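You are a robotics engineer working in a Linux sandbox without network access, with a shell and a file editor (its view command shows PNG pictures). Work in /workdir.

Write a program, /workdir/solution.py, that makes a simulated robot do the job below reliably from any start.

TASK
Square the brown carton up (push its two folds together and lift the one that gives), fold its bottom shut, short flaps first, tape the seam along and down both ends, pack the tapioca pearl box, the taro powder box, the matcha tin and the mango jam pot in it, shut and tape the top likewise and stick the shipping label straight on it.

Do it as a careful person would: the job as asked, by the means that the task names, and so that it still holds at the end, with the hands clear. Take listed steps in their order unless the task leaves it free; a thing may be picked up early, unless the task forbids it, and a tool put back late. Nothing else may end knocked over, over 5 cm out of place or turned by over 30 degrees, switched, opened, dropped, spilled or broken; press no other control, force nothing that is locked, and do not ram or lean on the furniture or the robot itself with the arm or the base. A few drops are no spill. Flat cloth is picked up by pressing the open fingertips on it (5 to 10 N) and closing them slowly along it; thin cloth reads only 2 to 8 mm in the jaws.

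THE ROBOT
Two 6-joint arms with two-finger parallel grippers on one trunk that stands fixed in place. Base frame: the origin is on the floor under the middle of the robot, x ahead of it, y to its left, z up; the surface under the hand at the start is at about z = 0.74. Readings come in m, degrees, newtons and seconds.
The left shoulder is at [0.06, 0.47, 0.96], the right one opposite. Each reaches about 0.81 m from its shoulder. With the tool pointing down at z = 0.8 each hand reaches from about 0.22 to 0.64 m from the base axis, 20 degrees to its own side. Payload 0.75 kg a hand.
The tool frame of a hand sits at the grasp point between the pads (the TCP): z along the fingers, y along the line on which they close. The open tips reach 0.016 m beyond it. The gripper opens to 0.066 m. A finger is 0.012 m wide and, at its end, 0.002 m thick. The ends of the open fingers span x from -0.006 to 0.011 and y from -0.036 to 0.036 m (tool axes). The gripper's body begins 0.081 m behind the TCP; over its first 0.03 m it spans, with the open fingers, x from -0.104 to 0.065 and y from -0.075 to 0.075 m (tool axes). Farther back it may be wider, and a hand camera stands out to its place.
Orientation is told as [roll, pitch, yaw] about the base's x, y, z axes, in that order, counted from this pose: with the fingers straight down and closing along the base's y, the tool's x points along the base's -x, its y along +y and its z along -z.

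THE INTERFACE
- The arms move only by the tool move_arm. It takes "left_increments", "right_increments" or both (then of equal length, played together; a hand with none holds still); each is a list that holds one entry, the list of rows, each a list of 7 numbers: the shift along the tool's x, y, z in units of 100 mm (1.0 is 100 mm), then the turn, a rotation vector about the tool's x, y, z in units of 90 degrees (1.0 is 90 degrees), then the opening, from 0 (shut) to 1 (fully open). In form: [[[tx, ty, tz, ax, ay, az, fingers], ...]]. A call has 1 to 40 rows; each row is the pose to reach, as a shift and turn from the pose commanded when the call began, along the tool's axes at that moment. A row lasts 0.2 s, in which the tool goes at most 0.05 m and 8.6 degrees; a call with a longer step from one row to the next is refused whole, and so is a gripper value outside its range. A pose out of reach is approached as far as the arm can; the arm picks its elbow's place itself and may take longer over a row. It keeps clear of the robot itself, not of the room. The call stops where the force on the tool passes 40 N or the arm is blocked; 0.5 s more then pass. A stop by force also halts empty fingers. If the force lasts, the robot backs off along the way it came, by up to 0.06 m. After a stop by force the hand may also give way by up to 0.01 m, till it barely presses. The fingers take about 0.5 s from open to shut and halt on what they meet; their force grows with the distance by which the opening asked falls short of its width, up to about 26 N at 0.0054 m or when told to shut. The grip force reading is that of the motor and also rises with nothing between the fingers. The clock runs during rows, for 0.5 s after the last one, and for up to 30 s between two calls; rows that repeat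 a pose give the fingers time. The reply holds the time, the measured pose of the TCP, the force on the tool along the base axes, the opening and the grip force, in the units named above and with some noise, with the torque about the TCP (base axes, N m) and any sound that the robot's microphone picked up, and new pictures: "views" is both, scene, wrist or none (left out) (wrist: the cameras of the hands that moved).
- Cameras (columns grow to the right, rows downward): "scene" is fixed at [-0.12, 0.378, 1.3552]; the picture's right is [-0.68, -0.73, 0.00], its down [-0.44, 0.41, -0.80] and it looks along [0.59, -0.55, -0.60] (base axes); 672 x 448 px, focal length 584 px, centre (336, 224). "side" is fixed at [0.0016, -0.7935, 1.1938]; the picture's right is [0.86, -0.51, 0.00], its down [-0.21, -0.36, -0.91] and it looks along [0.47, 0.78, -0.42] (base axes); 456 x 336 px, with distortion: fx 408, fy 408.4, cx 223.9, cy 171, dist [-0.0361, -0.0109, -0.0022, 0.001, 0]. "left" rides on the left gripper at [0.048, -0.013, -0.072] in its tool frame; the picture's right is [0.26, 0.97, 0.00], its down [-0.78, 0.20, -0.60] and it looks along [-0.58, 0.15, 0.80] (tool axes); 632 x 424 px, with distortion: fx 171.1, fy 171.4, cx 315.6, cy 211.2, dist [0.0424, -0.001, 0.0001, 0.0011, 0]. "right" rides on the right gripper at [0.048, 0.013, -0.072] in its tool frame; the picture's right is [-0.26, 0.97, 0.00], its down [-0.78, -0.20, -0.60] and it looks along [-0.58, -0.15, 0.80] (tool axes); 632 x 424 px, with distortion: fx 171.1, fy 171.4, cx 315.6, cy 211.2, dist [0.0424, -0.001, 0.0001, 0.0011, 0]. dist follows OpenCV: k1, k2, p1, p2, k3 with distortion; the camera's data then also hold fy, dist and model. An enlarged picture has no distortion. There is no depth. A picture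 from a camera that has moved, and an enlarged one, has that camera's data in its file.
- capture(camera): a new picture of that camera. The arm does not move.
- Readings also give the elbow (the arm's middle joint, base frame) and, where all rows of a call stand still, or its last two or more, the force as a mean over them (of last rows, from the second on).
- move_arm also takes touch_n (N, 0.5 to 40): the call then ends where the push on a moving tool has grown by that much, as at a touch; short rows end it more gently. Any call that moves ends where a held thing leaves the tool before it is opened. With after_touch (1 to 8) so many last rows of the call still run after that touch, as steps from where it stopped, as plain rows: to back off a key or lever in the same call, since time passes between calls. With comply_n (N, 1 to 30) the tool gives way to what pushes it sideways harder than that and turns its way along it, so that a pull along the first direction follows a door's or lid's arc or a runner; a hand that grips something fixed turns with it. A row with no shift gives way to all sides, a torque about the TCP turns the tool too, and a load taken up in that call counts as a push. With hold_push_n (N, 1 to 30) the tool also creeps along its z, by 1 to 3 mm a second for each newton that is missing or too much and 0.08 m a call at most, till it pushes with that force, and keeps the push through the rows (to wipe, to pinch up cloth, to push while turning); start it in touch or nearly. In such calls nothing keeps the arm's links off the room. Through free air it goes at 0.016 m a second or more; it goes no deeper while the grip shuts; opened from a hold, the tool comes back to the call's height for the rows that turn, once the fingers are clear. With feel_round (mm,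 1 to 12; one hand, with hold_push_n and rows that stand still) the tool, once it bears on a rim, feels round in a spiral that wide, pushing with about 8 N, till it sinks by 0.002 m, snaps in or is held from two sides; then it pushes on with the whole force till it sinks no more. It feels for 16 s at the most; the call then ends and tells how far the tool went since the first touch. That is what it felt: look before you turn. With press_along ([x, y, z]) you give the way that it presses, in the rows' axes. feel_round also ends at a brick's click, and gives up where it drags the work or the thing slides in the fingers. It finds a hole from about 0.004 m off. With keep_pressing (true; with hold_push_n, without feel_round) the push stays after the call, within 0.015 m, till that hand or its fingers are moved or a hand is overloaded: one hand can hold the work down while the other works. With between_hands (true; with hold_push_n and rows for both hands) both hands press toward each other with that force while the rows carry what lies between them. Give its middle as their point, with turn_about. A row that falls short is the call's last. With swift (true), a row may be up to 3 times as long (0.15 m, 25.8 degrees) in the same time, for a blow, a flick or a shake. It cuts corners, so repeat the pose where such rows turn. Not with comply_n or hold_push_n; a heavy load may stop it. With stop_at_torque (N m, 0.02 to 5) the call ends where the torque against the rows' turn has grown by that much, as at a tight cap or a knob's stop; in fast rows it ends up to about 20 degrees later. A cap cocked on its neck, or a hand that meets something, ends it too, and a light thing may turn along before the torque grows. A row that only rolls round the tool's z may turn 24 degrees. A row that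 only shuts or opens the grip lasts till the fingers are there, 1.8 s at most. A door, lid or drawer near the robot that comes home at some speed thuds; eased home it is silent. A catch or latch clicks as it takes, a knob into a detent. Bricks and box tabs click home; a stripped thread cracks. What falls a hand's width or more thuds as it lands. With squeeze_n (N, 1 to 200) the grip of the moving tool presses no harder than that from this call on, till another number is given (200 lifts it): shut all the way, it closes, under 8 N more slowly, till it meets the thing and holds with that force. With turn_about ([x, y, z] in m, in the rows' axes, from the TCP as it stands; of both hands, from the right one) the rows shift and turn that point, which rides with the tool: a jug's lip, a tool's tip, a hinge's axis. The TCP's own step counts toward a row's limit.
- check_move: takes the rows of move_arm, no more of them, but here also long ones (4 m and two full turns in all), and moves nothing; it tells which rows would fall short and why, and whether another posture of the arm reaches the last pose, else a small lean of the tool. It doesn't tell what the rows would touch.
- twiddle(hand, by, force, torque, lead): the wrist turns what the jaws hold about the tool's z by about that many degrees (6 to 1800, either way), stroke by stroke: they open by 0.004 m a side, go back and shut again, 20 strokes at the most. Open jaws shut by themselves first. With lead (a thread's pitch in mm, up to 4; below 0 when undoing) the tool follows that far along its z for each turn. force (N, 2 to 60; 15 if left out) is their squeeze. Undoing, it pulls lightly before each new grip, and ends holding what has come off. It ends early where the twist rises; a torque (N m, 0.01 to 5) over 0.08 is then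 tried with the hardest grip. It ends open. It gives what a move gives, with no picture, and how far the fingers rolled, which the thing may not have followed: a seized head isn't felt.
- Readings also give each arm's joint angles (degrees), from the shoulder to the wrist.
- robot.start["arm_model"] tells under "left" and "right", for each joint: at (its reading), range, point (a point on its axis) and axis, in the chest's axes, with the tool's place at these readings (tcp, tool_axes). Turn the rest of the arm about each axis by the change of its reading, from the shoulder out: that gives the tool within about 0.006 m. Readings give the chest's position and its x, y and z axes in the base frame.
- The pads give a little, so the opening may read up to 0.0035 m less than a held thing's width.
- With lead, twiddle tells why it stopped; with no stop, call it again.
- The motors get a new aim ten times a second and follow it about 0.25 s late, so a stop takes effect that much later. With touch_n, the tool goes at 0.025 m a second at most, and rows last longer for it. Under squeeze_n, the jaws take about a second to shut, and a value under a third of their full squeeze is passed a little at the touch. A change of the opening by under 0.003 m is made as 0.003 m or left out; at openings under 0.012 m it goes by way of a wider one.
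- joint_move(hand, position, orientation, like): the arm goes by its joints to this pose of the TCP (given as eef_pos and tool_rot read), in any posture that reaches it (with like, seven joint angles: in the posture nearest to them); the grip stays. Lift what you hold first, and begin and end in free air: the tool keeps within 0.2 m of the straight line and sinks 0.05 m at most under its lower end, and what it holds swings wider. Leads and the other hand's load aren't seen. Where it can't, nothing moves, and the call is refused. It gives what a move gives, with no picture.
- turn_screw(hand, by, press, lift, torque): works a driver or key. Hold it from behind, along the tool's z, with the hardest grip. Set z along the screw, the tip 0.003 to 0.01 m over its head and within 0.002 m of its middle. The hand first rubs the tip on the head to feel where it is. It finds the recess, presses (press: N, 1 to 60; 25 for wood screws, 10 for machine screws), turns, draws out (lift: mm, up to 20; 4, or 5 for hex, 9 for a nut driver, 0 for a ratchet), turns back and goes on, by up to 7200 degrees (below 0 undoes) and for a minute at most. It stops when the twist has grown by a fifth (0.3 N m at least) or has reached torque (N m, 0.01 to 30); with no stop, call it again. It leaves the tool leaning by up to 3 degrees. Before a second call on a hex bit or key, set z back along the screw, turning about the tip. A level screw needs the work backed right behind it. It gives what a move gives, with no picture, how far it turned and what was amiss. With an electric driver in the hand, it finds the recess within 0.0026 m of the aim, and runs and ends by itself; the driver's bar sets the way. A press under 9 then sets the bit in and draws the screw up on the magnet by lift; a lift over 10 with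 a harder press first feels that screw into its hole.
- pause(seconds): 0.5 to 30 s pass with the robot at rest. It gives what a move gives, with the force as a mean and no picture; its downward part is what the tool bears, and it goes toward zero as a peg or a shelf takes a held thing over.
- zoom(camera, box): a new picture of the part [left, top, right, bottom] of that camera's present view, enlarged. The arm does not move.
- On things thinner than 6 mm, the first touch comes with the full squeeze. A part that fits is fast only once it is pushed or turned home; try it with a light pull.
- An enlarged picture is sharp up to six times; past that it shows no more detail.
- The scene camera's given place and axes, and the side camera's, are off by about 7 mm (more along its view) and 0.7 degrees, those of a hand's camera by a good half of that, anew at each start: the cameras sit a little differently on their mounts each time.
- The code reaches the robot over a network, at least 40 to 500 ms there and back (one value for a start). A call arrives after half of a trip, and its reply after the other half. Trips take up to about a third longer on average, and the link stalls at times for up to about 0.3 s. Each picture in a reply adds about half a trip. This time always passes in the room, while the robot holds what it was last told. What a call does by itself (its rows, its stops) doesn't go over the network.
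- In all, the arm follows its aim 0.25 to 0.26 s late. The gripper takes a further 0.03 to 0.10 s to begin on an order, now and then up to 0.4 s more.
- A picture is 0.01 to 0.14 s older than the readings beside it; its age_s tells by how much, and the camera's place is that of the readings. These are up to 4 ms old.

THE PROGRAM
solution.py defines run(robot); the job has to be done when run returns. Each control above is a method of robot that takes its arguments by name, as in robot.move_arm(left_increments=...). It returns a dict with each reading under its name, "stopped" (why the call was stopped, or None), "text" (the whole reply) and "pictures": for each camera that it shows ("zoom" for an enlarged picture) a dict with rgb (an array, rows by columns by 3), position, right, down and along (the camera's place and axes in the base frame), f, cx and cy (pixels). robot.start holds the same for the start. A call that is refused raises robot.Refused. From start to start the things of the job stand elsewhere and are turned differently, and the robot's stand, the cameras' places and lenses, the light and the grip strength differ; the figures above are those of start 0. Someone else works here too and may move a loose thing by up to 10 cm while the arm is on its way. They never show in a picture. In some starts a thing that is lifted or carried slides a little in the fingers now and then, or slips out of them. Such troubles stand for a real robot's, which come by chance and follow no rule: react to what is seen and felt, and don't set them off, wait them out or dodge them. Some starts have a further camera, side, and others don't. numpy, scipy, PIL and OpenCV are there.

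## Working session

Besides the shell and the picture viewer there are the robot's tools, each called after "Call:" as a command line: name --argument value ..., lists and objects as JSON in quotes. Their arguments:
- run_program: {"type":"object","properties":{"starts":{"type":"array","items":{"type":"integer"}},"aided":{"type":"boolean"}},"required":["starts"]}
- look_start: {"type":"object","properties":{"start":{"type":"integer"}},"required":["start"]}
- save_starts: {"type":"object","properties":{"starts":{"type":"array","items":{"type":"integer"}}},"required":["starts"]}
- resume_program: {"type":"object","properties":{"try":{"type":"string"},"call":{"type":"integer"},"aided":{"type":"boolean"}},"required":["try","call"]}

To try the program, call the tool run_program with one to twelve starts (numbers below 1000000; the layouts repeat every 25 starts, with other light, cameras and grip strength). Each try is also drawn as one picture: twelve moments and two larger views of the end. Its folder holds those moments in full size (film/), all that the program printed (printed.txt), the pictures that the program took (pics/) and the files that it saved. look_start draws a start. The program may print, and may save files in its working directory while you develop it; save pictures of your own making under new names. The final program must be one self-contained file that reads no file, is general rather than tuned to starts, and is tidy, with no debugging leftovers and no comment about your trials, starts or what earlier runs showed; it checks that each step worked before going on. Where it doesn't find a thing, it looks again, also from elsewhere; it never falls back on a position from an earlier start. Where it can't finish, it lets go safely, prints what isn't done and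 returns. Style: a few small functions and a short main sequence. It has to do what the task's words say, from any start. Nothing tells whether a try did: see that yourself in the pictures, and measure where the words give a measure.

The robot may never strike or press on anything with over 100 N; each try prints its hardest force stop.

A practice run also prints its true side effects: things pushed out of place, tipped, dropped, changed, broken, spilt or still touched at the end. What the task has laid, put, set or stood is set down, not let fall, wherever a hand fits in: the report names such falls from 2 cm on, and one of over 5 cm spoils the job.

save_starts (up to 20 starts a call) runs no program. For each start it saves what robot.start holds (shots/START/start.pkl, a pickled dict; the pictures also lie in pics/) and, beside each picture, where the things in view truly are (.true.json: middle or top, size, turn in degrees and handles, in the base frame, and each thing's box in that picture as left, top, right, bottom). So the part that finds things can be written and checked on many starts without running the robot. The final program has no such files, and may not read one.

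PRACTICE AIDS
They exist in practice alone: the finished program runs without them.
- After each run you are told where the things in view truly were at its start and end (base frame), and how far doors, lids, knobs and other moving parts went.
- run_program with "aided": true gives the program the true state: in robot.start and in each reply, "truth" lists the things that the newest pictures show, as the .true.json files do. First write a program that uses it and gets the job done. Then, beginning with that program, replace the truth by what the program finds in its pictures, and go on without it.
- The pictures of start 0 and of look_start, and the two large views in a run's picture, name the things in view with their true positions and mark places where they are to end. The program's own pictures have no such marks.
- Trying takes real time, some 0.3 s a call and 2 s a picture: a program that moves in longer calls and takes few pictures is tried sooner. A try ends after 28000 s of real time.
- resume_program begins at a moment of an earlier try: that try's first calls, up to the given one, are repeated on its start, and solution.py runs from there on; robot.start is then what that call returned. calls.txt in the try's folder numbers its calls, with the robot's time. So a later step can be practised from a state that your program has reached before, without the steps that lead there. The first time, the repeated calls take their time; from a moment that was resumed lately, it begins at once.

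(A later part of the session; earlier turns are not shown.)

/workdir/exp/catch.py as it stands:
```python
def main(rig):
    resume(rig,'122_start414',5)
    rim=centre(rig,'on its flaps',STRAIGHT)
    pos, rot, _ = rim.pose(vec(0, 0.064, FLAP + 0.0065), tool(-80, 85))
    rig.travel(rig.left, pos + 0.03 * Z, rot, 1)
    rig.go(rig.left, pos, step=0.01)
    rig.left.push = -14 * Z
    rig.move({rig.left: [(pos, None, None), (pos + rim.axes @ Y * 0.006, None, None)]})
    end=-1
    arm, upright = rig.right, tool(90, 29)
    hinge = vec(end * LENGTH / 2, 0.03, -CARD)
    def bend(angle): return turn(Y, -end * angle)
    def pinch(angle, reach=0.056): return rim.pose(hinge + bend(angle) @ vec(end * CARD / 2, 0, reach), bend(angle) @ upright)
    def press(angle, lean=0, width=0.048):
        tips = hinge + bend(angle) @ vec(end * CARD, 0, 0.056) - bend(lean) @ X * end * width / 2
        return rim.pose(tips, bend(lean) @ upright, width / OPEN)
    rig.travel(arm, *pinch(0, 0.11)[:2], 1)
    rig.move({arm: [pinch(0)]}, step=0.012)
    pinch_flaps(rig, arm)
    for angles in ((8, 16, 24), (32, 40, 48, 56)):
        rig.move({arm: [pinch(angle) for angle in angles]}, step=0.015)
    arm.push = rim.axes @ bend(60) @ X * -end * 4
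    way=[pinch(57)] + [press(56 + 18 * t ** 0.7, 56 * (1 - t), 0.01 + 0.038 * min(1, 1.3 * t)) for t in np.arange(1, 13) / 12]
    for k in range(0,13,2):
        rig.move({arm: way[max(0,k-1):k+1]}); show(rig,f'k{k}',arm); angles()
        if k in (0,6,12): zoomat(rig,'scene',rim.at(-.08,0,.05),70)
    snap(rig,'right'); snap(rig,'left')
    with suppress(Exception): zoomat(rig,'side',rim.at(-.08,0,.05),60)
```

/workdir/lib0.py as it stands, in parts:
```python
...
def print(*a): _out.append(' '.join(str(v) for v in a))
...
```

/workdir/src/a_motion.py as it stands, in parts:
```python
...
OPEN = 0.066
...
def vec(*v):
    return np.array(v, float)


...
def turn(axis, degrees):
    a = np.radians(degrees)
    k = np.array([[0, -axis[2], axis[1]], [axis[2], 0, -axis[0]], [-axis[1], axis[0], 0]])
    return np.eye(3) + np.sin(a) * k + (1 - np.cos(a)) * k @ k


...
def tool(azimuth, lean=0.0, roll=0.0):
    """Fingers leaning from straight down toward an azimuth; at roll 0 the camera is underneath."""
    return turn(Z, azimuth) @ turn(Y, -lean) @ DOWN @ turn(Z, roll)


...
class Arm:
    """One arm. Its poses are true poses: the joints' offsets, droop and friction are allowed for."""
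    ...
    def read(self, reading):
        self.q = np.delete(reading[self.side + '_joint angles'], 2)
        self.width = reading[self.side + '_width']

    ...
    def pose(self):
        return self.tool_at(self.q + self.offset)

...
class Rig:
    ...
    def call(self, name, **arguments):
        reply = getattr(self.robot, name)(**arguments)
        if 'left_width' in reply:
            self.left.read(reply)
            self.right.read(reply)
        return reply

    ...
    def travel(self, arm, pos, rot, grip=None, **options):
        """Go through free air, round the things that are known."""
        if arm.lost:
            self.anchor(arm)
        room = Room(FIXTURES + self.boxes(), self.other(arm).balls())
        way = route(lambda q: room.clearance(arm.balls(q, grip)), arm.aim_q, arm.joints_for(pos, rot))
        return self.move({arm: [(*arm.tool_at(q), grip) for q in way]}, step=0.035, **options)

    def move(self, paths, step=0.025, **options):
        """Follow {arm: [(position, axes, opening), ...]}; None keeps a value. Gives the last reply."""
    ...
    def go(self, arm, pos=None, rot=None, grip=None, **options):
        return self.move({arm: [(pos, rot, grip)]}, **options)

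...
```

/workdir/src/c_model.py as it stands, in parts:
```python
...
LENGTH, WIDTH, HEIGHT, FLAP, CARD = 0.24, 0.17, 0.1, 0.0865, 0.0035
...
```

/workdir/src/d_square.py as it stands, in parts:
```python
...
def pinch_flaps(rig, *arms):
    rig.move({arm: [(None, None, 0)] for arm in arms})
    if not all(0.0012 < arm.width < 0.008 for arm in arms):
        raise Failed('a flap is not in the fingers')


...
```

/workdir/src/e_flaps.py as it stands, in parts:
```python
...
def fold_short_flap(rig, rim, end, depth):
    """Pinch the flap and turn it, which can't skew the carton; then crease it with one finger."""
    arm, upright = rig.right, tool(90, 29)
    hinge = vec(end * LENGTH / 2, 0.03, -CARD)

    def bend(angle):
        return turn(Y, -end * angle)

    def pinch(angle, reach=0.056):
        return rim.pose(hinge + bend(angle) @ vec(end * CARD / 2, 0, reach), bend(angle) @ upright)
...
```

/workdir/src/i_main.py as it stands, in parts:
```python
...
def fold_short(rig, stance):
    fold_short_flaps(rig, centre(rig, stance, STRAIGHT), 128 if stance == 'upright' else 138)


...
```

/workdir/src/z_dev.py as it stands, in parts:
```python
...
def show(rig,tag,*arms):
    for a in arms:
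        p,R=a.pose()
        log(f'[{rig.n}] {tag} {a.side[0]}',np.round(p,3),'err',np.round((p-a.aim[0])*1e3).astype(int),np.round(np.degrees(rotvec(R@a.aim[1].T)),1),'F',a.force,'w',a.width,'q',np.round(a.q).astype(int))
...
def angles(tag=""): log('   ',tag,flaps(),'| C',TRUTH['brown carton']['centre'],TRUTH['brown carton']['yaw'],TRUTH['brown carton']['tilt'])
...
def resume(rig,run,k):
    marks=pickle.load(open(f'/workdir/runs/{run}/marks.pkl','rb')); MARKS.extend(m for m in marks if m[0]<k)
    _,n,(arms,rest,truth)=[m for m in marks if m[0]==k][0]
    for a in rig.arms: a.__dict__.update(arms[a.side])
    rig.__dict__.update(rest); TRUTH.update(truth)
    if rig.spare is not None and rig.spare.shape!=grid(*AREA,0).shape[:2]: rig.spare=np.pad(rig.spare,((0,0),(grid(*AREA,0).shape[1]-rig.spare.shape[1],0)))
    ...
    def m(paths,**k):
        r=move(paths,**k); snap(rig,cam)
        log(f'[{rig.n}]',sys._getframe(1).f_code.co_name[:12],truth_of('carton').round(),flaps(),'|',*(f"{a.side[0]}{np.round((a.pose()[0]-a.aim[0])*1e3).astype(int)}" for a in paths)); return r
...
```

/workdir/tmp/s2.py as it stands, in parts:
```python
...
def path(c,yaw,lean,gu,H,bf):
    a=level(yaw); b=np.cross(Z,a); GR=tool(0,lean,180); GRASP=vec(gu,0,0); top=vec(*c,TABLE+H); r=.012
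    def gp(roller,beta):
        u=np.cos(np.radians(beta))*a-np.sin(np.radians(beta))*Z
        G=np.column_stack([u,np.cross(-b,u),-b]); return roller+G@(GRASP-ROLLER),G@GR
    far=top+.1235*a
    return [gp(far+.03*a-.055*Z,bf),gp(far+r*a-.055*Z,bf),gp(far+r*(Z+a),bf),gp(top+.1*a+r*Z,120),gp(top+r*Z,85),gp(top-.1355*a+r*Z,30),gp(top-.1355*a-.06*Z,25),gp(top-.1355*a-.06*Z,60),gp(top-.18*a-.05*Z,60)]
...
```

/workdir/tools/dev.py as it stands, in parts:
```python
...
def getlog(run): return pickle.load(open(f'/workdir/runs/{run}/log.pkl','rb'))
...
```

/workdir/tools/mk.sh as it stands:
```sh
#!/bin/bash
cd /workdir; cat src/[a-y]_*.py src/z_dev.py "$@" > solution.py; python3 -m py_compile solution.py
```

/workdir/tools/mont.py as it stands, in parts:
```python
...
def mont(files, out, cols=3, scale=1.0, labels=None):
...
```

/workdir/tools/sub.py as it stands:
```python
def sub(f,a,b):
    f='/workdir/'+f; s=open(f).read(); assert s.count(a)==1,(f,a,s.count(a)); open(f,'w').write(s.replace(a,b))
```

```bash
cd /workdir && cat runs/123_start414/out.txt | cut -c1-170; ls runs/123_start414/pics | grep png | tail; cat tools/mont.py | head -20; python3 - <<'E'
import sys,glob; sys.path.insert(0,'/workdir/tools'); from mont import mont
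from PIL import Image; import numpy as np,os
fs=sorted(glob.glob('/workdir/runs/123_start414/pics/*zoom*.png'))
ims=[np.array(Image.open(f).convert('RGB').resize((480,320))) for f in fs]
mont(ims,'/workdir/tmp/m.png',2,1,[os.path.basename(f) for f in fs])
E
```

```text
[166] carton 341 -161 -38 90 sh 0.94 e 3 -1 0  
[175] k0 r [ 0.302 -0.103  0.957] err [-4  2 -6] [-0.5 -0.2  1. ] F [-3.   2.2  5.6] w 0.0024 q [ 33  12 116  76  62 -48]
FAIL TypeError("'tuple' object is not callable") 
197_right.png
201_left.png
203_right.png
import sys, numpy as np
from PIL import Image, ImageDraw
def mont(files, out, cols=3, scale=1.0, labels=None):
    ims=[Image.open(f).convert('RGB') if isinstance(f,str) else Image.fromarray(f) for f in files]
    w=int(max(i.width for i in ims)*scale); h=int(max(i.height for i in ims)*scale)
    rows=(len(ims)+cols-1)//cols
    M=Image.new('RGB',(w*cols,h*rows))
    for k,i in enumerate(ims):
        i=i.resize((int(i.width*scale),int(i.height*scale)),Image.LANCZOS)
        d=ImageDraw.Draw(i)
        lab=labels[k] if labels else (files[k][-40:] if isinstance(files[k],str) else str(k))
        d.rectangle([0,0,6*len(lab)+4,12],fill=(0,0,0)); d.text((2,0),lab,fill=(255,255,0))
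        M.paste(i,((k%cols)*w,(k//cols)*h))
    M.save(out)
if __name__=='__main__':
    mont(sys.argv[4:],sys.argv[1],int(sys.argv[2]),float(sys.argv[3]))Traceback (most recent call last):
  File "<stdin>", line 5, in <module>
  File "/workdir/tools/mont.py", line 5, in mont
    w=int(max(i.width for i in ims)*scale); h=int(max(i.height for i in ims)*scale)
          ~~~^^^^^^^^^^^^^^^^^^^^^^
ValueError: max() iterable argument is empty
```

View /workdir/tmp/m.png

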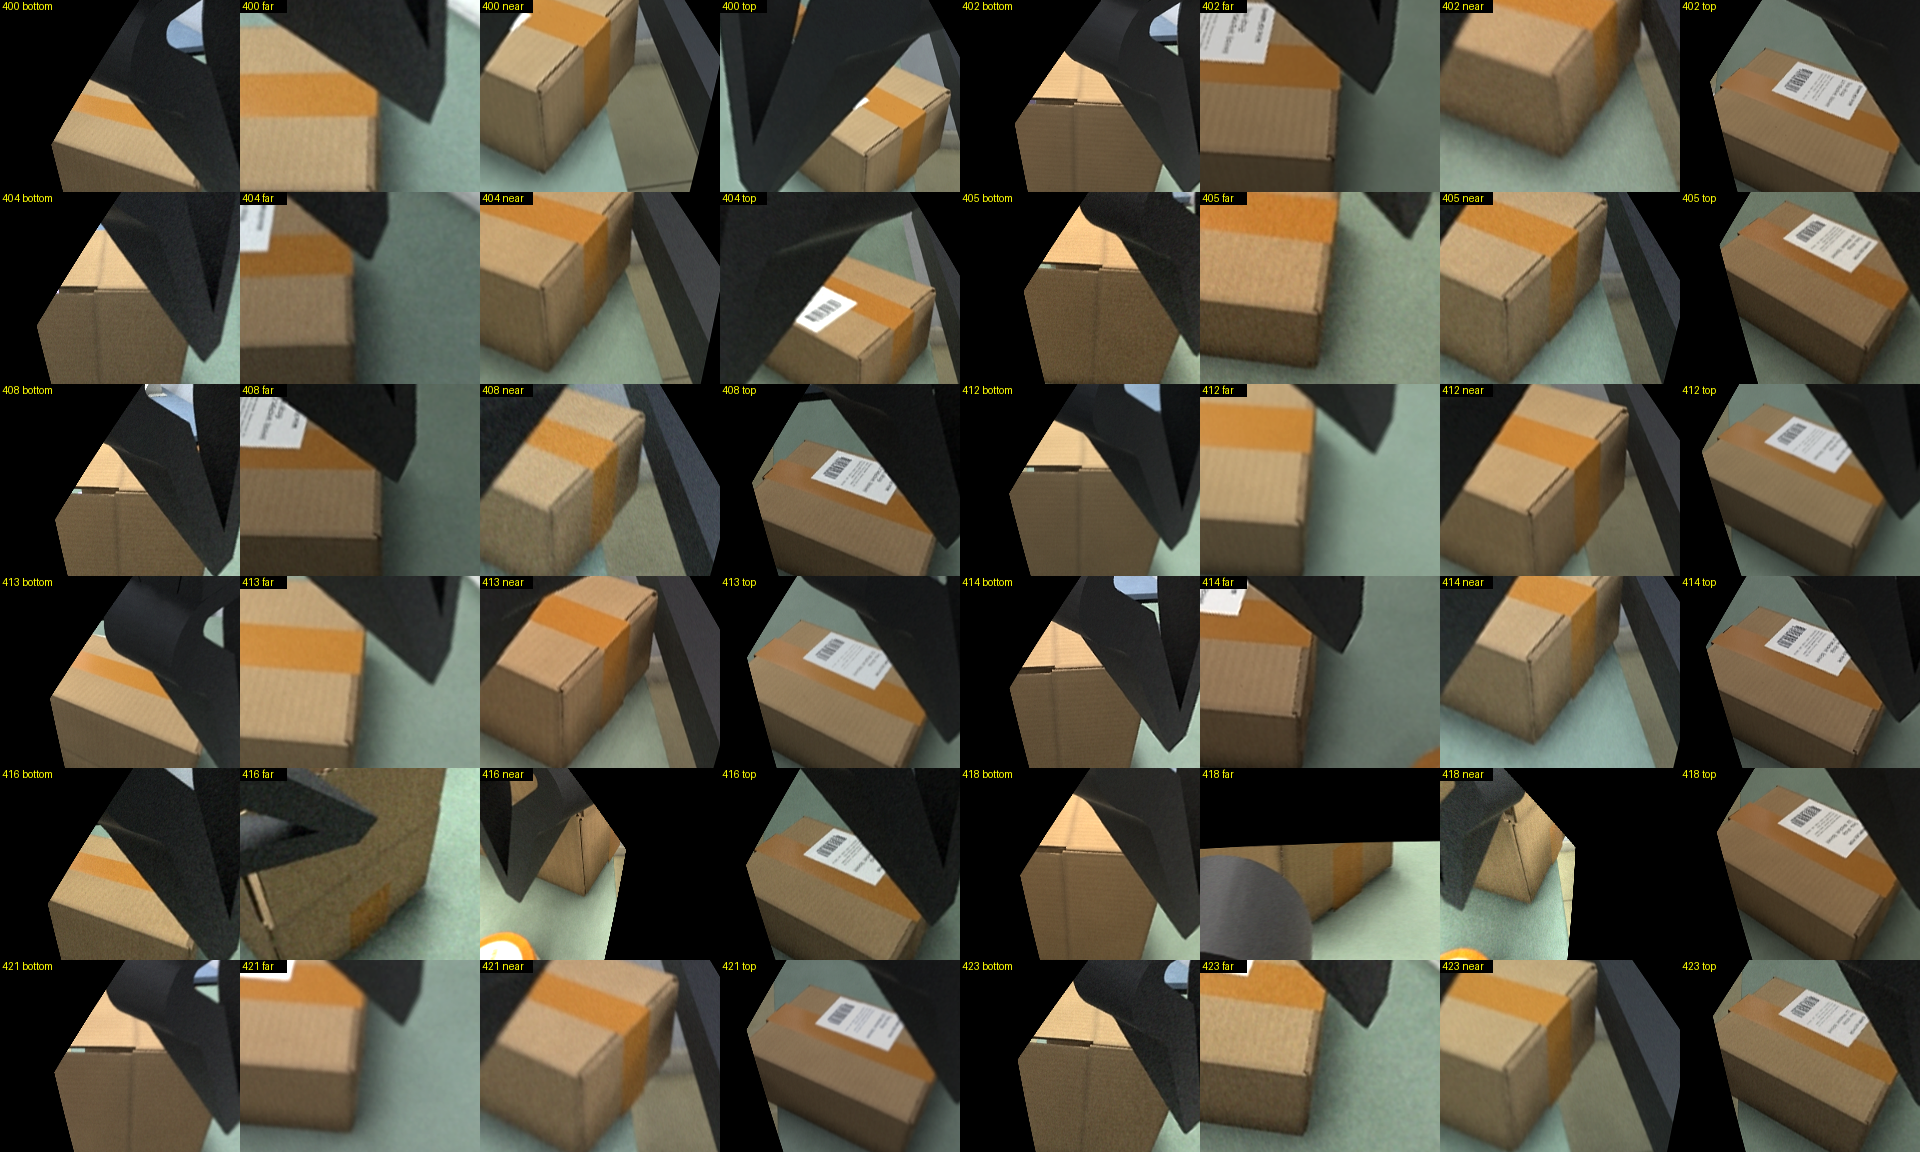

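```bash
cd /workdir && sed -i 's/for angles in ((8/for some in ((8/; s/for angle in angles\]/for angle in some]/' exp/catch.py && tools/mk.sh exp/catch.py
```

```text
(no output)
```

Call:
resume_program --try "122_start414" --call 160 --aided true

```text
start 414: the program ran to its end; ended at 451 s after 31 calls; force stops 0; side effects: parcel right bottom is still touched; parcel front bottom is still touched; picture: runs/124_start414/film.png
truly, at the start (base frame, m): brown carton middle [0.34, -0.072, 0.742], turned -79.0 degrees; tapioca pearl box middle [0.343, 0.202, 0.76], turned -176.0 degrees; brown carton inside top [0.296, -0.08, 0.828], turned -79.0 degrees; taro powder box middle [0.416, 0.121, 0.758], turned 164.0 degrees; matcha tin middle [0.392, 0.292, 0.76], turned 3.0 degrees; mango jam pot middle [0.489, 0.29, 0.76], turned -67.0 degrees; shipping label middle [0.548, 0.142, 0.815], turned -93.0 degrees; brown carton left wall middle [0.333, -0.037, 0.749], turned to 2.0 degrees (shut 90.0, open 0.0); brown carton left top flap middle [0.421, -0.02, 0.749], turned to 0.0 degrees (shut 90.0, open 0.0); brown carton front top flap middle [0.432, -0.054, 0.742], turned to 0.0 degrees (shut 90.0, open 0.0); brown carton left bottom flap middle [0.245, -0.054, 0.749], turned to 0.0 degrees (shut 90.0, open 0.0); brown carton front bottom flap middle [0.247, -0.089, 0.742], turned to 0.0 degrees (shut 90.0, open 0.0); brown carton back wall middle [0.371, -0.239, 0.752], turned to 178.0 degrees (shut 90.0, open 0.0); brown carton back top flap middle [0.463, -0.221, 0.752], turned to 0.0 degrees (shut 90.0, open 0.0); brown carton back bottom flap middle [0.279, -0.256, 0.752], turned to 0.0 degrees (shut 90.0, open 0.0); label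 feeder middle [0.574, 0.141, 0.777], turned -93.0 degrees
truly, at the end (base frame, m): brown carton middle [0.392, -0.091, 0.876], turned 142.0 degrees; tapioca pearl box middle [0.343, 0.202, 0.76], turned -176.0 degrees; taro powder box middle [0.416, 0.121, 0.758], turned 164.0 degrees; matcha tin middle [0.392, 0.292, 0.76], turned 3.0 degrees; mango jam pot middle [0.489, 0.29, 0.76], turned -67.0 degrees; shipping label middle [0.548, 0.142, 0.815], turned -93.0 degrees; brown carton right bottom flap middle [0.282, -0.109, 0.95], turned to 52.2 degrees (shut 90.0, open 0.0); brown carton front bottom flap middle [0.396, -0.086, 0.97], turned to -7.6 degrees (shut 90.0, open 0.0); brown carton right wall middle [0.253, -0.092, 0.876], turned to 98.1 degrees (shut 90.0, open 0.0); brown carton back bottom flap middle [0.307, -0.241, 0.97], turned to 0.9 degrees (shut 90.0, open 0.0); brown carton back wall middle [0.306, -0.242, 0.876], turned to 81.9 degrees (shut 90.0, open 0.0); brown carton left bottom flap middle [0.445, -0.241, 0.966], turned to 0.4 degrees (shut 90.0, open 0.0); brown carton right top flap middle [0.254, -0.092, 0.787], turned to 1.3 degrees (shut 90.0, open 0.0); brown carton front top flap middle [0.392, -0.091, 0.783], turned to 0.7 degrees (shut 90.0, open 0.0); brown carton left wall middle [0.446, -0.241, 0.876], turned to 98.1 degrees (shut 90.0, open 0.0); brown carton back top flap middle [0.306, -0.242, 0.783], turned to -0.9 degrees (shut 90.0, open 0.0)
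truly, parts that move: brown carton left wall turns from 90 (shut) to 0 (open) degrees: 2 at the start, 2 to 98.1 on the way, 98.1 at the end; brown carton left top flap turns from 90 (shut) to 0 (open) degrees: 0 at the start, 0 to 0 on the way, 0 at the end; brown carton front top flap turns from 90 (shut) to 0 (open) degrees: 0 at the start, -3.3 to 0.7 on the way, 0.7 at the end; brown carton left bottom flap turns from 90 (shut) to 0 (open) degrees: 0 at the start, 0 to 0.4 on the way, 0.4 at the end; brown carton front bottom flap turns from 90 (shut) to 0 (open) degrees: 0 at the start, -7.6 to 0 on the way, -7.6 at the end; brown carton back wall turns from 90 (shut) to 0 (open) degrees: 178 at the start, 81.9 to 178 on the way, 81.9 at the end; brown carton back top flap turns from 90 (shut) to 0 (open) degrees: 0 at the start, -0.9 to 0.2 on the way, -0.9 at the end; brown carton back bottom flap turns from 90 (shut) to 0 (open) degrees: 0 at the start, 0 to 1 on the way, 0.9 at the end
```

```bash
cd /workdir && cat runs/124_start414/out.txt | cut -c1-150; python3 - <<'E'
import sys,glob; sys.path.insert(0,'/workdir/tools'); from mont import mont
from PIL import Image; import numpy as np,os
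fs=sorted(glob.glob('/workdir/runs/124_start414/pics/*zoom*.png'))
ims=[np.array(Image.open(f).convert('RGB').resize((480,320))) for f in fs]
mont(ims,'/workdir/tmp/m2.png',2,1,[os.path.basename(f) for f in fs])
E
```

```text
[166] carton 341 -161 -38 90 sh 0.90 e 3 -1 0  
[175] k0 r [ 0.303 -0.102  0.958] err [-3  2 -5] [-0.5 -0.3  0.8] F [-2.8  2.3  6.1] w 0.0024 q [ 33  12 116  76  62 -48]
     fbf=-5 rbf=57 | C [0.392, -0.09, 0.876] 142.0 90
[178] k2 r [ 0.31  -0.108  0.955] err [-2  0 -2] [-0.3  0.1 -0.3] F [-1.2  2.7  1. ] w 0.0194 q [ 35   9 116  68  54 -44]
     fbf=-7 rbf=55 rw=96 | C [0.391, -0.093, 0.876] 142.0 90
[179] k4 r [ 0.312 -0.109  0.956] err [-2  2  2] [-0.1  0.   0.4] F [-4.4  0.2  3. ] w 0.0277 q [ 38   6 115  59  49 -39]
     fbf=-7 rbf=54 rw=98 | C [0.391, -0.093, 0.876] 142.0 90
[180] k6 r [ 0.314 -0.109  0.958] err [-3  4  5] [ 0.6 -0.2  0.2] F [-4.8  0.2  5.3] w 0.0363 q [ 41   4 114  48  43 -32]
     fbf=-7 rbf=52 rw=98 | C [0.391, -0.092, 0.876] 142.0 90
[183] k8 r [ 0.316 -0.11   0.961] err [-5  6  8] [1.  0.1 0.3] F [-5.3  0.7  6.1] w 0.0444 q [ 45   2 114  35  39 -23]
     fbf=-7 rbf=52 rw=98 | C [0.392, -0.092, 0.876] 142.0 90
[184] k10 r [ 0.316 -0.11   0.965] err [-6  8 11] [ 1.4 -0.3  0.3] F [-6.2 -1.1  9.6] w 0.0484 q [ 50   1 113  19  36 -10]
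     fbf=-8 rbf=52 rw=98 | C [0.392, -0.091, 0.876] 142.0 90
[185] k12 r [ 0.315 -0.108  0.969] err [-6  9 13] [ 2.  -0.4  0.3] F [-6.2 -0.5  9.2] w 0.0482 q [ 54   0 113   1  36   4]
     fbf=-8 rbf=52 rw=98 | C [0.392, -0.091, 0.876] 142.0 90
```

```bash
cd /workdir && cat > exp/catch2.py <<'E'
REACH, SIDEWAYS = 0.07, 0.0
def fold_short_flap(rig, rim, end, depth):
    arm, upright = rig.right, tool(90, 29)
    hinge = vec(end * LENGTH / 2, 0.03, -CARD)
    def bend(angle): return turn(Y, -end * angle)
    def pinch(angle, reach=0.056): return rim.pose(hinge + bend(angle) @ vec(end * CARD / 2, 0, reach), bend(angle) @ upright)
    def press(angle, lean=0, width=0.048):
        out = np.interp(angle, (56, 62, 84, 110), (0, 1, 1, 0))
        tips = hinge + bend(angle) @ vec(end * CARD, SIDEWAYS * out, 0.056 + (REACH - 0.056) * out) - bend(lean) @ X * end * width / 2
        return rim.pose(tips, bend(lean) @ upright, width / OPEN)
    def st(tag): show(rig, tag, arm); angles()
    rig.travel(arm, *pinch(0, 0.11)[:2], 1)
    rig.move({arm: [pinch(0)]}, step=0.012)
    pinch_flaps(rig, arm)
    for some in ((8, 16, 24), (32, 40, 48, 56)):
        rig.move({arm: [pinch(angle) for angle in some]}, step=0.015)
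    arm.push = rim.axes @ bend(60) @ X * -end * 4
    rig.move({arm: [pinch(57)] + [press(56 + 18 * t ** 0.7, 56 * (1 - t), 0.01 + 0.038 * min(1, 1.3 * t)) for t in np.arange(1, 13) / 12]}); st('a')
    arm.push = -5 * Z
    rig.move({arm: [press(angle) for angle in np.linspace(84, depth, 7)]}, step=0.012); st('b')
    rig.call('pause', seconds=12)
    arm.push = 0 * Z
    rig.move({arm: [press(angle) for angle in np.linspace(depth - 14, 62, 5)]})
    rig.go(arm, arm.aim[0] + 0.1 * Z); st('c')
def main(rig):
    resume(rig,'122_start414',5)
    fold_short(rig,'on its flaps')
E
tools/mk.sh exp/catch2.py
```

```text
(no output)
```

Call:
resume_program --try "122_start414" --call 160 --aided true

```text
start 414: the program ran to its end; ended at 444 s after 16 calls; force stops 1, the hardest at 40 N; side effects: parcel right bottom is still touched; parcel front bottom is still touched; picture: runs/125_start414/film.png
truly, at the start (base frame, m): brown carton middle [0.34, -0.072, 0.742], turned -79.0 degrees; tapioca pearl box middle [0.343, 0.202, 0.76], turned -176.0 degrees; brown carton inside top [0.296, -0.08, 0.828], turned -79.0 degrees; taro powder box middle [0.416, 0.121, 0.758], turned 164.0 degrees; matcha tin middle [0.392, 0.292, 0.76], turned 3.0 degrees; mango jam pot middle [0.489, 0.29, 0.76], turned -67.0 degrees; shipping label middle [0.548, 0.142, 0.815], turned -93.0 degrees; brown carton left wall middle [0.333, -0.037, 0.749], turned to 2.0 degrees (shut 90.0, open 0.0); brown carton left top flap middle [0.421, -0.02, 0.749], turned to 0.0 degrees (shut 90.0, open 0.0); brown carton front top flap middle [0.432, -0.054, 0.742], turned to 0.0 degrees (shut 90.0, open 0.0); brown carton left bottom flap middle [0.245, -0.054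, 0.749], turned to 0.0 degrees (shut 90.0, open 0.0); brown carton front bottom flap middle [0.247, -0.089, 0.742], turned to 0.0 degrees (shut 90.0, open 0.0); brown carton back wall middle [0.371, -0.239, 0.752], turned to 178.0 degrees (shut 90.0, open 0.0); brown carton back top flap middle [0.463, -0.221, 0.752], turned to 0.0 degrees (shut 90.0, open 0.0); brown carton back bottom flap middle [0.279, -0.256, 0.752], turned to 0.0 degrees (shut 90.0, open 0.0); label feeder middle [0.574, 0.141, 0.777], turned -93.0 degrees
truly, at the end (base frame, m): brown carton middle [0.4, -0.086, 0.876], turned 144.0 degrees; tapioca pearl box middle [0.343, 0.202, 0.76], turned -176.0 degrees; taro powder box middle [0.416, 0.121, 0.758], turned 164.0 degrees; matcha tin middle [0.392, 0.292, 0.76], turned 3.0 degrees; mango jam pot middle [0.489, 0.29, 0.76], turned -67.0 degrees; shipping label middle [0.548, 0.142, 0.815], turned -93.0 degrees; brown carton right bottom flap middle [0.291, -0.107, 0.947], turned to 57.1 degrees (shut 90.0, open 0.0); brown carton front bottom flap middle [0.404, -0.081, 0.97], turned to -8.2 degrees (shut 90.0, open 0.0); brown carton right wall middle [0.259, -0.09, 0.876], turned to 97.3 degrees (shut 90.0, open 0.0); brown carton back bottom flap middle [0.316, -0.237, 0.97], turned to 0.9 degrees (shut 90.0, open 0.0); brown carton back wall middle [0.316, -0.237, 0.876], turned to 82.7 degrees (shut 90.0, open 0.0); brown carton left bottom flap middle [0.456, -0.233, 0.966], turned to 0.4 degrees (shut 90.0, open 0.0); brown carton right top flap middle [0.26, -0.09, 0.786], turned to 1.2 degrees (shut 90.0, open 0.0); brown carton front top flap middle [0.398, -0.089, 0.783], turned to 4.8 degrees (shut 90.0, open 0.0); brown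 carton left wall middle [0.456, -0.233, 0.876], turned to 97.3 degrees (shut 90.0, open 0.0); brown carton back top flap middle [0.315, -0.238, 0.783], turned to -1.4 degrees (shut 90.0, open 0.0)
truly, parts that move: brown carton left wall turns from 90 (shut) to 0 (open) degrees: 2 at the start, 2 to 100.5 on the way, 97.3 at the end; brown carton left top flap turns from 90 (shut) to 0 (open) degrees: 0 at the start, 0 to 0 on the way, 0 at the end; brown carton front top flap turns from 90 (shut) to 0 (open) degrees: 0 at the start, -2.7 to 4.8 on the way, 4.8 at the end; brown carton left bottom flap turns from 90 (shut) to 0 (open) degrees: 0 at the start, 0 to 0.4 on the way, 0.4 at the end; brown carton front bottom flap turns from 90 (shut) to 0 (open) degrees: 0 at the start, -10.1 to 0 on the way, -8.2 at the end; brown carton back wall turns from 90 (shut) to 0 (open) degrees: 178 at the start, 79.5 to 178 on the way, 82.7 at the end; brown carton back top flap turns from 90 (shut) to 0 (open) degrees: 0 at the start, -1.4 to 0 on the way, -1.4 at the end; brown carton back bottom flap turns from 90 (shut) to 0 (open) degrees: 0 at the start, 0 to 1 on the way, 0.9 at the end
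```

```bash
cd /workdir && cat runs/125_start414/out.txt | cut -c1-150
```

```text
[166] carton 342 -161 -38 90 sh 0.94 e 3 -1 0  
[175] a r [ 0.32  -0.114  0.973] err [-12  11  13] [2.1 0.  0.8] F [-9.2 -0.8 11. ] w 0.0486 q [ 53   0 112   4  37   0]
     fbf=-10 rbf=50 rw=100 | C [0.392, -0.092, 0.876] 143.0 90
[176] STOP stopped in row 6 (right hand): the force on the tool passed its limit at 40 N (the readings are from after the < main fold_short fold_short
FAIL Failed('an arm was stopped') fold_short_flaps:1203 > fold_short_flap:2025 > move:351 > judge:362
```

```bash
cd /workdir && python3 - <<'E'
s=open('exp/catch2.py').read()
s=s.replace("REACH, SIDEWAYS = 0.07, 0.0","REACH, SIDEWAYS = 0.056, 0.035")
s=s.replace("(56, 62, 84, 110), (0, 1, 1, 0)","(58, 70, 84, 110), (0, 1, 1, 0)")
open('exp/catch2.py','w').write(s)
E
tools/mk.sh exp/catch2.py; grep -n "def pose" -A4 src/b_camera.py src/c_*.py
```

```text
src/c_model.py:37:    def pose(self, tips, rot, grip=None):
src/c_model.py-38-        return self.at(*(tips - TIP * rot[:, 2])), self.axes @ rot, grip
src/c_model.py-39-
src/c_model.py-40-    def numbers(self):
src/c_model.py-41-        return np.r_[self.centre[:2] * 1000, self.yaw]
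```

Call:
resume_program --try "122_start414" --call 160 --aided true

```text
start 414: the program ran to its end; ended at 498 s after 30 calls; force stops 0; side effects: none; picture: runs/126_start414/film.png
truly, at the start (base frame, m): brown carton middle [0.34, -0.072, 0.742], turned -79.0 degrees; tapioca pearl box middle [0.343, 0.202, 0.76], turned -176.0 degrees; brown carton inside top [0.296, -0.08, 0.828], turned -79.0 degrees; taro powder box middle [0.416, 0.121, 0.758], turned 164.0 degrees; matcha tin middle [0.392, 0.292, 0.76], turned 3.0 degrees; mango jam pot middle [0.489, 0.29, 0.76], turned -67.0 degrees; shipping label middle [0.548, 0.142, 0.815], turned -93.0 degrees; brown carton left wall middle [0.333, -0.037, 0.749], turned to 2.0 degrees (shut 90.0, open 0.0); brown carton left top flap middle [0.421, -0.02, 0.749], turned to 0.0 degrees (shut 90.0, open 0.0); brown carton front top flap middle [0.432, -0.054, 0.742], turned to 0.0 degrees (shut 90.0, open 0.0); brown carton left bottom flap middle [0.245, -0.054, 0.749], turned to 0.0 degrees (shut 90.0, open 0.0); brown carton front bottom flap middle [0.247, -0.089, 0.742], turned to 0.0 degrees (shut 90.0, open 0.0); brown carton back wall middle [0.371, -0.239, 0.752], turned to 178.0 degrees (shut 90.0, open 0.0); brown carton back top flap middle [0.463, -0.221, 0.752], turned to 0.0 degrees (shut 90.0, open 0.0); brown carton back bottom flap middle [0.279, -0.256, 0.752], turned to 0.0 degrees (shut 90.0, open 0.0); label feeder middle [0.574, 0.141, 0.777], turned -93.0 degrees
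truly, at the end (base frame, m): brown carton middle [0.396, -0.089, 0.876], turned 142.0 degrees; tapioca pearl box middle [0.343, 0.202, 0.76], turned -176.0 degrees; brown carton inside top [0.343, -0.158, 0.921], turned 142.0 degrees; taro powder box middle [0.416, 0.121, 0.758], turned 164.0 degrees; matcha tin middle [0.392, 0.292, 0.76], turned 3.0 degrees; mango jam pot middle [0.489, 0.29, 0.76], turned -67.0 degrees; shipping label middle [0.548, 0.142, 0.815], turned -93.0 degrees; brown carton front bottom flap middle [0.396, -0.089, 0.97], turned to -1.2 degrees (shut 90.0, open 0.0); brown carton left bottom flap middle [0.404, -0.204, 0.929], turned to 82.8 degrees (shut 90.0, open 0.0); brown carton back bottom flap middle [0.286, -0.223, 0.97], turned to 0.5 degrees (shut 90.0, open 0.0); brown carton right bottom flap middle [0.278, -0.109, 0.927], turned to 84.6 degrees (shut 90.0, open 0.0); brown carton left wall middle [0.437, -0.231, 0.876], turned to 88.2 degrees (shut 90.0, open 0.0); brown carton right wall middle [0.244, -0.082, 0.876], turned to 88.2 degrees (shut 90.0, open 0.0); brown carton back wall middle [0.285, -0.224, 0.876], turned to 91.8 degrees (shut 90.0, open 0.0); brown carton front top flap middle [0.395, -0.091, 0.783], turned to 2.4 degrees (shut 90.0, open 0.0); brown carton left top flap middle [0.437, -0.231, 0.787], turned to 0.0 degrees (shut 90.0, open 0.0)
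truly, parts that move: brown carton left wall turns from 90 (shut) to 0 (open) degrees: 2 at the start, 2 to 95.3 on the way, 88.2 at the end; brown carton left top flap turns from 90 (shut) to 0 (open) degrees: 0 at the start, 0 to 0 on the way, 0 at the end; brown carton front top flap turns from 90 (shut) to 0 (open) degrees: 0 at the start, -3.4 to 15.1 on the way, 2.4 at the end; brown carton left bottom flap turns from 90 (shut) to 0 (open) degrees: 0 at the start, 0 to 136.8 on the way, 82.8 at the end; brown carton front bottom flap turns from 90 (shut) to 0 (open) degrees: 0 at the start, -13.5 to 1.1 on the way, -1.2 at the end; brown carton back wall turns from 90 (shut) to 0 (open) degrees: 178 at the start, 84.7 to 178 on the way, 91.8 at the end; brown carton back top flap turns from 90 (shut) to 0 (open) degrees: 0 at the start, 0 to 1.5 on the way, 1.5 at the end; brown carton back bottom flap turns from 90 (shut) to 0 (open) degrees: 0 at the start, 0 to 1 on the way, 0.5 at the end
```

```bash
cd /workdir && cat runs/126_start414/out.txt | cut -c1-150
```

```text
[166] carton 341 -161 -38 90 sh 0.90 e 3 -1 0  
[175] a r [ 0.331 -0.078  0.97 ] err [-12  11  13] [ 2.  -0.1  0.9] F [-9.  -0.8  8. ] w 0.0486 q [ 55   6 105   2  38   3]
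     fbf=-3 ftf=12 rbf=46 rw=95 | C [0.406, -0.078, 0.875] 142.0 89
[176] b r [ 0.316 -0.114  0.892] err [ 4 -6 -6] [-0.9  0.5 -0.9] F [ 2.5 -0.3  5.5] w 0.0473 q [ 55   8 119  -3  26   8]
     fbf=-14 ftf=-3 rbf=138 rw=87 | C [0.392, -0.097, 0.876] 143.0 90
[179] c r [ 0.324 -0.104  1.067] err [-1  1  0] [-0.3  0.1  0.1] F [ 0.5  1.2 -2.3] w 0.0477 q [54 -1 95  1 58  3]
     fbf=-5 rbf=87 | C [0.396, -0.091, 0.876] 143.0 88
[185] a r [ 0.426 -0.154  0.968] err [ 15 -11  12] [-0.3 -2.2 -0.8] F [ 0.1 -9.5 14.6] w 0.0484 q [ 38   8 103   9  40 -17]
     ftf=15 lbf=52 rbf=85 | C [0.408, -0.075, 0.873] 142.0 89
[186] b r [ 0.395 -0.178  0.892] err [-4  0 -7] [-1.2  1.2  0.4] F [-1.1  0.6  4.8] w 0.0471 q [ 38  10 116  16  28 -25]
     fbf=-7 ftf=4 lbf=136 rbf=85 | C [0.397, -0.089, 0.876] 142.0 90
[189] c r [ 0.401 -0.166  1.064] err [ 1 -2 -3] [-0.4 -0.  -0.3] F [ 1.2  0.6 -2.4] w 0.0473 q [ 39   0  94   9  58 -15]
     fbf=-4 ftf=4 lbf=83 rbf=85 | C [0.398, -0.087, 0.876] 142.0 89
```

```bash
cd /workdir && python3 - <<'E'
s=open('exp/catch2.py').read()
s=s.replace("REACH, SIDEWAYS = 0.056, 0.035","REACH, SIDEWAYS = 0.056, 0.0")
s=s.replace("press(56 + 18 * t ** 0.7, 56 * (1 - t), 0.01 + 0.038 * min(1, 1.3 * t))","press(56 + 26 * t ** 0.3, 56 * (1 - t), 0.012 + 0.036 * min(1, 1.5 * t))")
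open('exp/catch2.py','w').write(s)
E
tools/mk.sh exp/catch2.py
```

```text
(no output)
```

Call:
resume_program --try "122_start414" --call 160 --aided true

```text
start 414: the program ran to its end; ended at 496 s after 30 calls; force stops 0; side effects: none; picture: runs/127_start414/film.png
truly, at the start (base frame, m): brown carton middle [0.34, -0.072, 0.742], turned -79.0 degrees; tapioca pearl box middle [0.343, 0.202, 0.76], turned -176.0 degrees; brown carton inside top [0.296, -0.08, 0.828], turned -79.0 degrees; taro powder box middle [0.416, 0.121, 0.758], turned 164.0 degrees; matcha tin middle [0.392, 0.292, 0.76], turned 3.0 degrees; mango jam pot middle [0.489, 0.29, 0.76], turned -67.0 degrees; shipping label middle [0.548, 0.142, 0.815], turned -93.0 degrees; brown carton left wall middle [0.333, -0.037, 0.749], turned to 2.0 degrees (shut 90.0, open 0.0); brown carton left top flap middle [0.421, -0.02, 0.749], turned to 0.0 degrees (shut 90.0, open 0.0); brown carton front top flap middle [0.432, -0.054, 0.742], turned to 0.0 degrees (shut 90.0, open 0.0); brown carton left bottom flap middle [0.245, -0.054, 0.749], turned to 0.0 degrees (shut 90.0, open 0.0); brown carton front bottom flap middle [0.247, -0.089, 0.742], turned to 0.0 degrees (shut 90.0, open 0.0); brown carton back wall middle [0.371, -0.239, 0.752], turned to 178.0 degrees (shut 90.0, open 0.0); brown carton back top flap middle [0.463, -0.221, 0.752], turned to 0.0 degrees (shut 90.0, open 0.0); brown carton back bottom flap middle [0.279, -0.256, 0.752], turned to 0.0 degrees (shut 90.0, open 0.0); label feeder middle [0.574, 0.141, 0.777], turned -93.0 degrees
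truly, at the end (base frame, m): brown carton middle [0.391, -0.093, 0.876], turned 142.0 degrees; tapioca pearl box middle [0.343, 0.202, 0.76], turned -176.0 degrees; brown carton inside top [0.338, -0.162, 0.921], turned 142.0 degrees; taro powder box middle [0.416, 0.121, 0.758], turned 164.0 degrees; matcha tin middle [0.392, 0.292, 0.76], turned 3.0 degrees; mango jam pot middle [0.489, 0.29, 0.76], turned -67.0 degrees; shipping label middle [0.548, 0.142, 0.815], turned -93.0 degrees; brown carton front bottom flap middle [0.391, -0.092, 0.97], turned to -1.1 degrees (shut 90.0, open 0.0); brown carton left bottom flap middle [0.401, -0.212, 0.928], turned to 83.8 degrees (shut 90.0, open 0.0); brown carton back bottom flap middle [0.288, -0.233, 0.97], turned to 0.2 degrees (shut 90.0, open 0.0); brown carton right bottom flap middle [0.278, -0.114, 0.928], turned to 83.8 degrees (shut 90.0, open 0.0); brown carton left wall middle [0.436, -0.237, 0.876], turned to 91.4 degrees (shut 90.0, open 0.0); brown carton back wall middle [0.288, -0.233, 0.876], turned to 88.6 degrees (shut 90.0, open 0.0); brown carton right wall middle [0.243, -0.089, 0.876], turned to 91.4 degrees (shut 90.0, open 0.0); brown carton front top flap middle [0.391, -0.093, 0.783], turned to -0.4 degrees (shut 90.0, open 0.0); brown carton left top flap middle [0.436, -0.237, 0.787], turned to 0.0 degrees (shut 90.0, open 0.0)
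truly, parts that move: brown carton left wall turns from 90 (shut) to 0 (open) degrees: 2 at the start, 2 to 95.4 on the way, 91.4 at the end; brown carton left top flap turns from 90 (shut) to 0 (open) degrees: 0 at the start, 0 to 0 on the way, 0 at the end; brown carton front top flap turns from 90 (shut) to 0 (open) degrees: 0 at the start, -3.5 to 1.8 on the way, -0.4 at the end; brown carton left bottom flap turns from 90 (shut) to 0 (open) degrees: 0 at the start, -0.7 to 138.4 on the way, 83.8 at the end; brown carton front bottom flap turns from 90 (shut) to 0 (open) degrees: 0 at the start, -7.1 to 0 on the way, -1.1 at the end; brown carton back wall turns from 90 (shut) to 0 (open) degrees: 178 at the start, 84.6 to 178 on the way, 88.6 at the end; brown carton back top flap turns from 90 (shut) to 0 (open) degrees: 0 at the start, 0 to 1 on the way, 1 at the end; brown carton back bottom flap turns from 90 (shut) to 0 (open) degrees: 0 at the start, 0 to 1 on the way, 0.2 at the end
```

```bash
cd /workdir && cat runs/127_start414/out.txt | cut -c1-150
```

```text
[166] carton 341 -161 -38 90 sh 0.90 e 3 -1 0  
[175] a r [ 0.317 -0.109  0.961] err [-6  9 12] [ 1.9 -0.1  0.3] F [-6.8 -1.1 11.3] w 0.0493 q [ 54   1 114   2  35   3]
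     fbf=-7 rbf=64 rw=95 | C [0.393, -0.089, 0.876] 142.0 90
[176] b r [ 0.315 -0.115  0.892] err [ 4 -6 -6] [-1.2  0.6 -0.7] F [ 1.9 -1.5  5.1] w 0.048 q [ 55   8 119  -2  26   8]
     fbf=-6 rbf=136 rw=87 | C [0.394, -0.09, 0.876] 143.0 90
[179] c r [ 0.316 -0.112  1.066] err [-1  1 -1] [-0.1  0.2 -0. ] F [ 0.2  1.7 -2.4] w 0.0484 q [54 -3 97  1 57  4]
     fbf=-6 rbf=87 | C [0.393, -0.091, 0.876] 143.0 90
[185] a r [ 0.388 -0.169  0.951] err [0 0 2] [-0.5 -0.8  0.5] F [-0.4 -2.1  4.4] w 0.0486 q [ 40   3 113  11  36 -18]
     fbf=-6 lbf=80 rbf=85 | C [0.392, -0.091, 0.876] 142.0 90
[186] b r [ 0.393 -0.177  0.89 ] err [-6  1 -8] [-1.   1.   0.4] F [-1.4  0.2  3. ] w 0.048 q [ 38   9 117  16  28 -25]
     fbf=-7 lbf=137 rbf=84 | C [0.391, -0.092, 0.876] 142.0 90
[189] c r [ 0.394 -0.175  1.064] err [ 1 -2 -3] [-0.3  0.1  0. ] F [ 0.4  0.4 -2.2] w 0.0482 q [ 38  -2  96  10  58 -16]
     fbf=-6 lbf=84 rbf=84 | C [0.391, -0.092, 0.876] 142.0 90
```

```bash
cd /workdir && python3 - <<'E'
import sys; sys.path.insert(0,'tools')
from sub import sub
sub('src/e_flaps.py',"press(56 + 18 * t ** 0.7, 56 * (1 - t), 0.01 + 0.038 * min(1, 1.3 * t))","press(56 + 26 * t ** 0.3, 56 * (1 - t), 0.012 + 0.036 * min(1, 1.5 * t))")
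sub('src/e_flaps.py','''    """Pinch the flap and turn it, which can't skew the carton; then crease it with one finger."""''','''    """Pinch the flap and turn it, which can't skew the carton; then crease it with one finger. That finger takes
    over briskly, as a half-folded flap would wedge between the long ones."""''')
E
cat > tmp/sites.py <<'E'
import sys; sys.path.insert(0,'tools')
from dev import *
import glob,os,collections
S=collections.defaultdict(list)
for d in sorted(glob.glob('runs/118_*')+glob.glob('runs/122_*')):
    L=getlog(os.path.basename(d))
    for x in L:
        if x['name']!='move_arm': continue
        site=[s for s in x['site'] if s[0] not in('move','go','_devcall','call','travel','<lambda>')]
        key=' '.join(f'{s[0]}' for s in site[-2:])+f':{site[-1][1]}'
        F=[];T=[]
        for s in('left','right'):
            a=Arm.__new__(Arm); a.__dict__.update(x['arms'][s]); F.append(np.linalg.norm(a.force)); T.append(np.linalg.norm(a.pose()[0]-a.aim[0])*1e3)
        S[key].append((max(F),max(T),os.path.basename(d)[4:],x['n']))
for k,v in S.items():
    F=np.array([a[0] for a in v]);T=np.array([a[1] for a in v])
    if F.max()>24 or T.max()>17:
        print(f'{k:48s} n={len(v):3d} F med {np.median(F):3.0f} max {F.max():3.0f} | trail med {np.median(T):3.0f} max {T.max():3.0f}',v[int(T.argmax())][2:])
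E
python3 tmp/sites.py
```

```text
survey tour:781                                  n=288 F med   5 max  11 | trail med   4 max  87 ('start15', 9)
tour park:767                                    n= 56 F med   4 max   6 | trail med   4 max  20 ('start414', 200)
grasp_gun shut_on:1330                           n= 49 F med   8 max  26 | trail med   4 max  10 ('start17', 630)
find_carton park:767                             n=664 F med   4 max  29 | trail med   3 max   7 ('start24', 112)
press_flat bear_down:959                         n= 34 F med  27 max  33 | trail med   3 max   6 ('start24', 108)
push_folds pin_flat:1000                         n= 17 F med  26 max  30 | trail med   3 max   5 ('start20', 86)
pin_flat bear_down:959                           n= 17 F med  24 max  30 | trail med   3 max   5 ('start11', 87)
push_folds pin_flat:1004                         n= 17 F med  27 max  31 | trail med   3 max   5 ('start17', 88)
push_folds pin_flat:1006                         n= 17 F med  26 max  30 | trail med   5 max   8 ('start414', 89)
push_folds pin_flat:1009                         n= 34 F med  25 max  27 | trail med   4 max   8 ('start17', 90)
push_folds pin_flat:1013                         n= 17 F med  25 max  27 | trail med   4 max   7 ('start17', 92)
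stand_sleeve stand_up:1066                       n= 24 F med   5 max   6 | trail med  23 max  43 ('start9', 123)
seal hold_short_flaps:1220                       n= 25 F med   4 max   5 | trail med   3 max  55 ('start1', 197)
seal fold_long_flaps:1251                        n= 24 F med  24 max  28 | trail med   6 max  10 ('start22', 241)
fold_long_flaps release:368                      n= 32 F med  24 max  32 | trail med   6 max   7 ('start11', 221)
fold_long_flaps release:369                      n= 32 F med  25 max  31 | trail med   4 max   6 ('start11', 222)
seal fold_long_flaps:1253                        n= 64 F med  13 max  30 | trail med   5 max  10 ('start416', 615)
seal fold_long_flaps:1254                        n= 24 F med  24 max  29 | trail med   3 max   4 ('start15', 578)
seal fold_long_flaps:1257                        n=120 F med  25 max  31 | trail med   6 max  11 ('start6', 647)
fold_long_flaps bear_down:959                    n= 32 F med  24 max  30 | trail med   4 max   8 ('start22', 251)
seal fold_long_flaps:1263                        n= 24 F med  23 max  27 | trail med   4 max   5 ('start11', 231)
find tour:781                                    n= 76 F med  22 max  24 | trail med   4 max  86 ('start17', 464)
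take_gun grasp_gun:1481                          n= 26 F med  22 max  28 | trail med   4 max   8 ('start7', 289)
take_gun grasp_gun:1483                          n= 26 F med  23 max  27 | trail med   4 max   8 ('start7', 292)
attempt take_gun:1583                            n= 26 F med  23 max  28 | trail med   4 max  46 ('start24', 272)
attempt take_gun:1584                            n= 24 F med  22 max  26 | trail med   4 max   9 ('start7', 297)
far_wall roll:1621                               n= 96 F med  23 max  27 | trail med   5 max   8 ('start11', 252)
<genexpr> roll:1621                              n=168 F med  22 max  25 | trail med   7 max  11 ('start310', 262)
hold_aside bear_down:959                         n= 32 F med  21 max  25 | trail med   6 max   8 ('start310', 642)
near_wall roll:1621                              n= 48 F med  22 max  24 | trail med   6 max   8 ('start20', 575)
cut_off roll:1621                                n= 48 F med  21 max  24 | trail med   6 max   8 ('start20', 577)
attempt put_gun_down:1590                        n= 24 F med   3 max   4 | trail med  96 max 510 ('start7', 322)
shift put:1357                                   n= 72 F med   3 max   8 | trail med   4 max  40 ('start400', 353)
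fetch pick:1338                                  n= 53 F med   5 max   7 | trail med   3 max  43 ('start11', 512)
pack put:1352                                    n= 72 F med   6 max   7 | trail med   4 max 132 ('start6', 563)
pack put:1355                                    n= 48 F med   4 max  29 | trail med   4 max  10 ('start6', 490)
pack put:1356                                    n= 48 F med   2 max  29 | trail med   4 max  12 ('start6', 491)
pack put:1357                                    n= 70 F med   3 max   7 | trail med   4 max 130 ('start416', 538)
return_gun put_gun_down:1590                     n= 24 F med   3 max   5 | trail med  96 max 266 ('start310', 652)
stick_label lay_label:1729                       n= 40 F med   7 max  20 | trail med  25 max  46 ('start6', 727)
look_round tour:781                              n=164 F med   5 max  10 | trail med   4 max 266 ('start11', 482)
stand_sleeve stand_up:1071                       n=  8 F med   5 max   6 | trail med  23 max  43 ('start414', 123)
fold_short_flaps fold_short_flap:1187            n= 17 F med  17 max  18 | trail med   8 max  60 ('start414', 176)
seal fold_long_flaps:1256                        n=  8 F med  26 max  33 | trail med   6 max   9 ('start400', 226)
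seal fold_long_flaps:1258                        n=  8 F med  26 max  31 | trail med   4 max   5 ('start416', 620)
seal fold_long_flaps:1259                        n=  8 F med  25 max  33 | trail med   3 max   5 ('start413', 218)
seal fold_long_flaps:1262                        n= 40 F med  27 max  33 | trail med   5 max   9 ('start414', 719)
seal fold_long_flaps:1268                        n=  8 F med  22 max  24 | trail med   3 max   4 ('start400', 571)
attempt take_gun:1588                            n=  8 F med  23 max  24 | trail med   4 max   4 ('start413', 570)
far_wall roll:1626                               n= 35 F med  23 max  26 | trail med   5 max   9 ('start413', 260)
<genexpr> roll:1626                              n= 56 F med  22 max  25 | trail med   7 max  11 ('start413', 262)
near_wall roll:1626                              n= 16 F med  22 max  24 | trail med   6 max   7 ('start400', 600)
attempt put_gun_down:1595                        n=  8 F med   3 max   3 | trail med 140 max 508 ('start400', 286)
fetch pick:1343                                  n= 21 F med   5 max   6 | trail med   3 max  46 ('start414', 501)
pack put:1360                                    n= 16 F med   6 max  28 | trail med   4 max   8 ('start416', 466)
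pack put:1361                                    n= 16 F med   2 max  25 | trail med   4 max  10 ('start416', 467)
return_gun put_gun_down:1595                     n=  8 F med   3 max   4 | trail med  95 max 228 ('start414', 759)
stick_label lay_label:1734                       n= 12 F med   7 max  18 | trail med  26 max  46 ('start416', 702)
```

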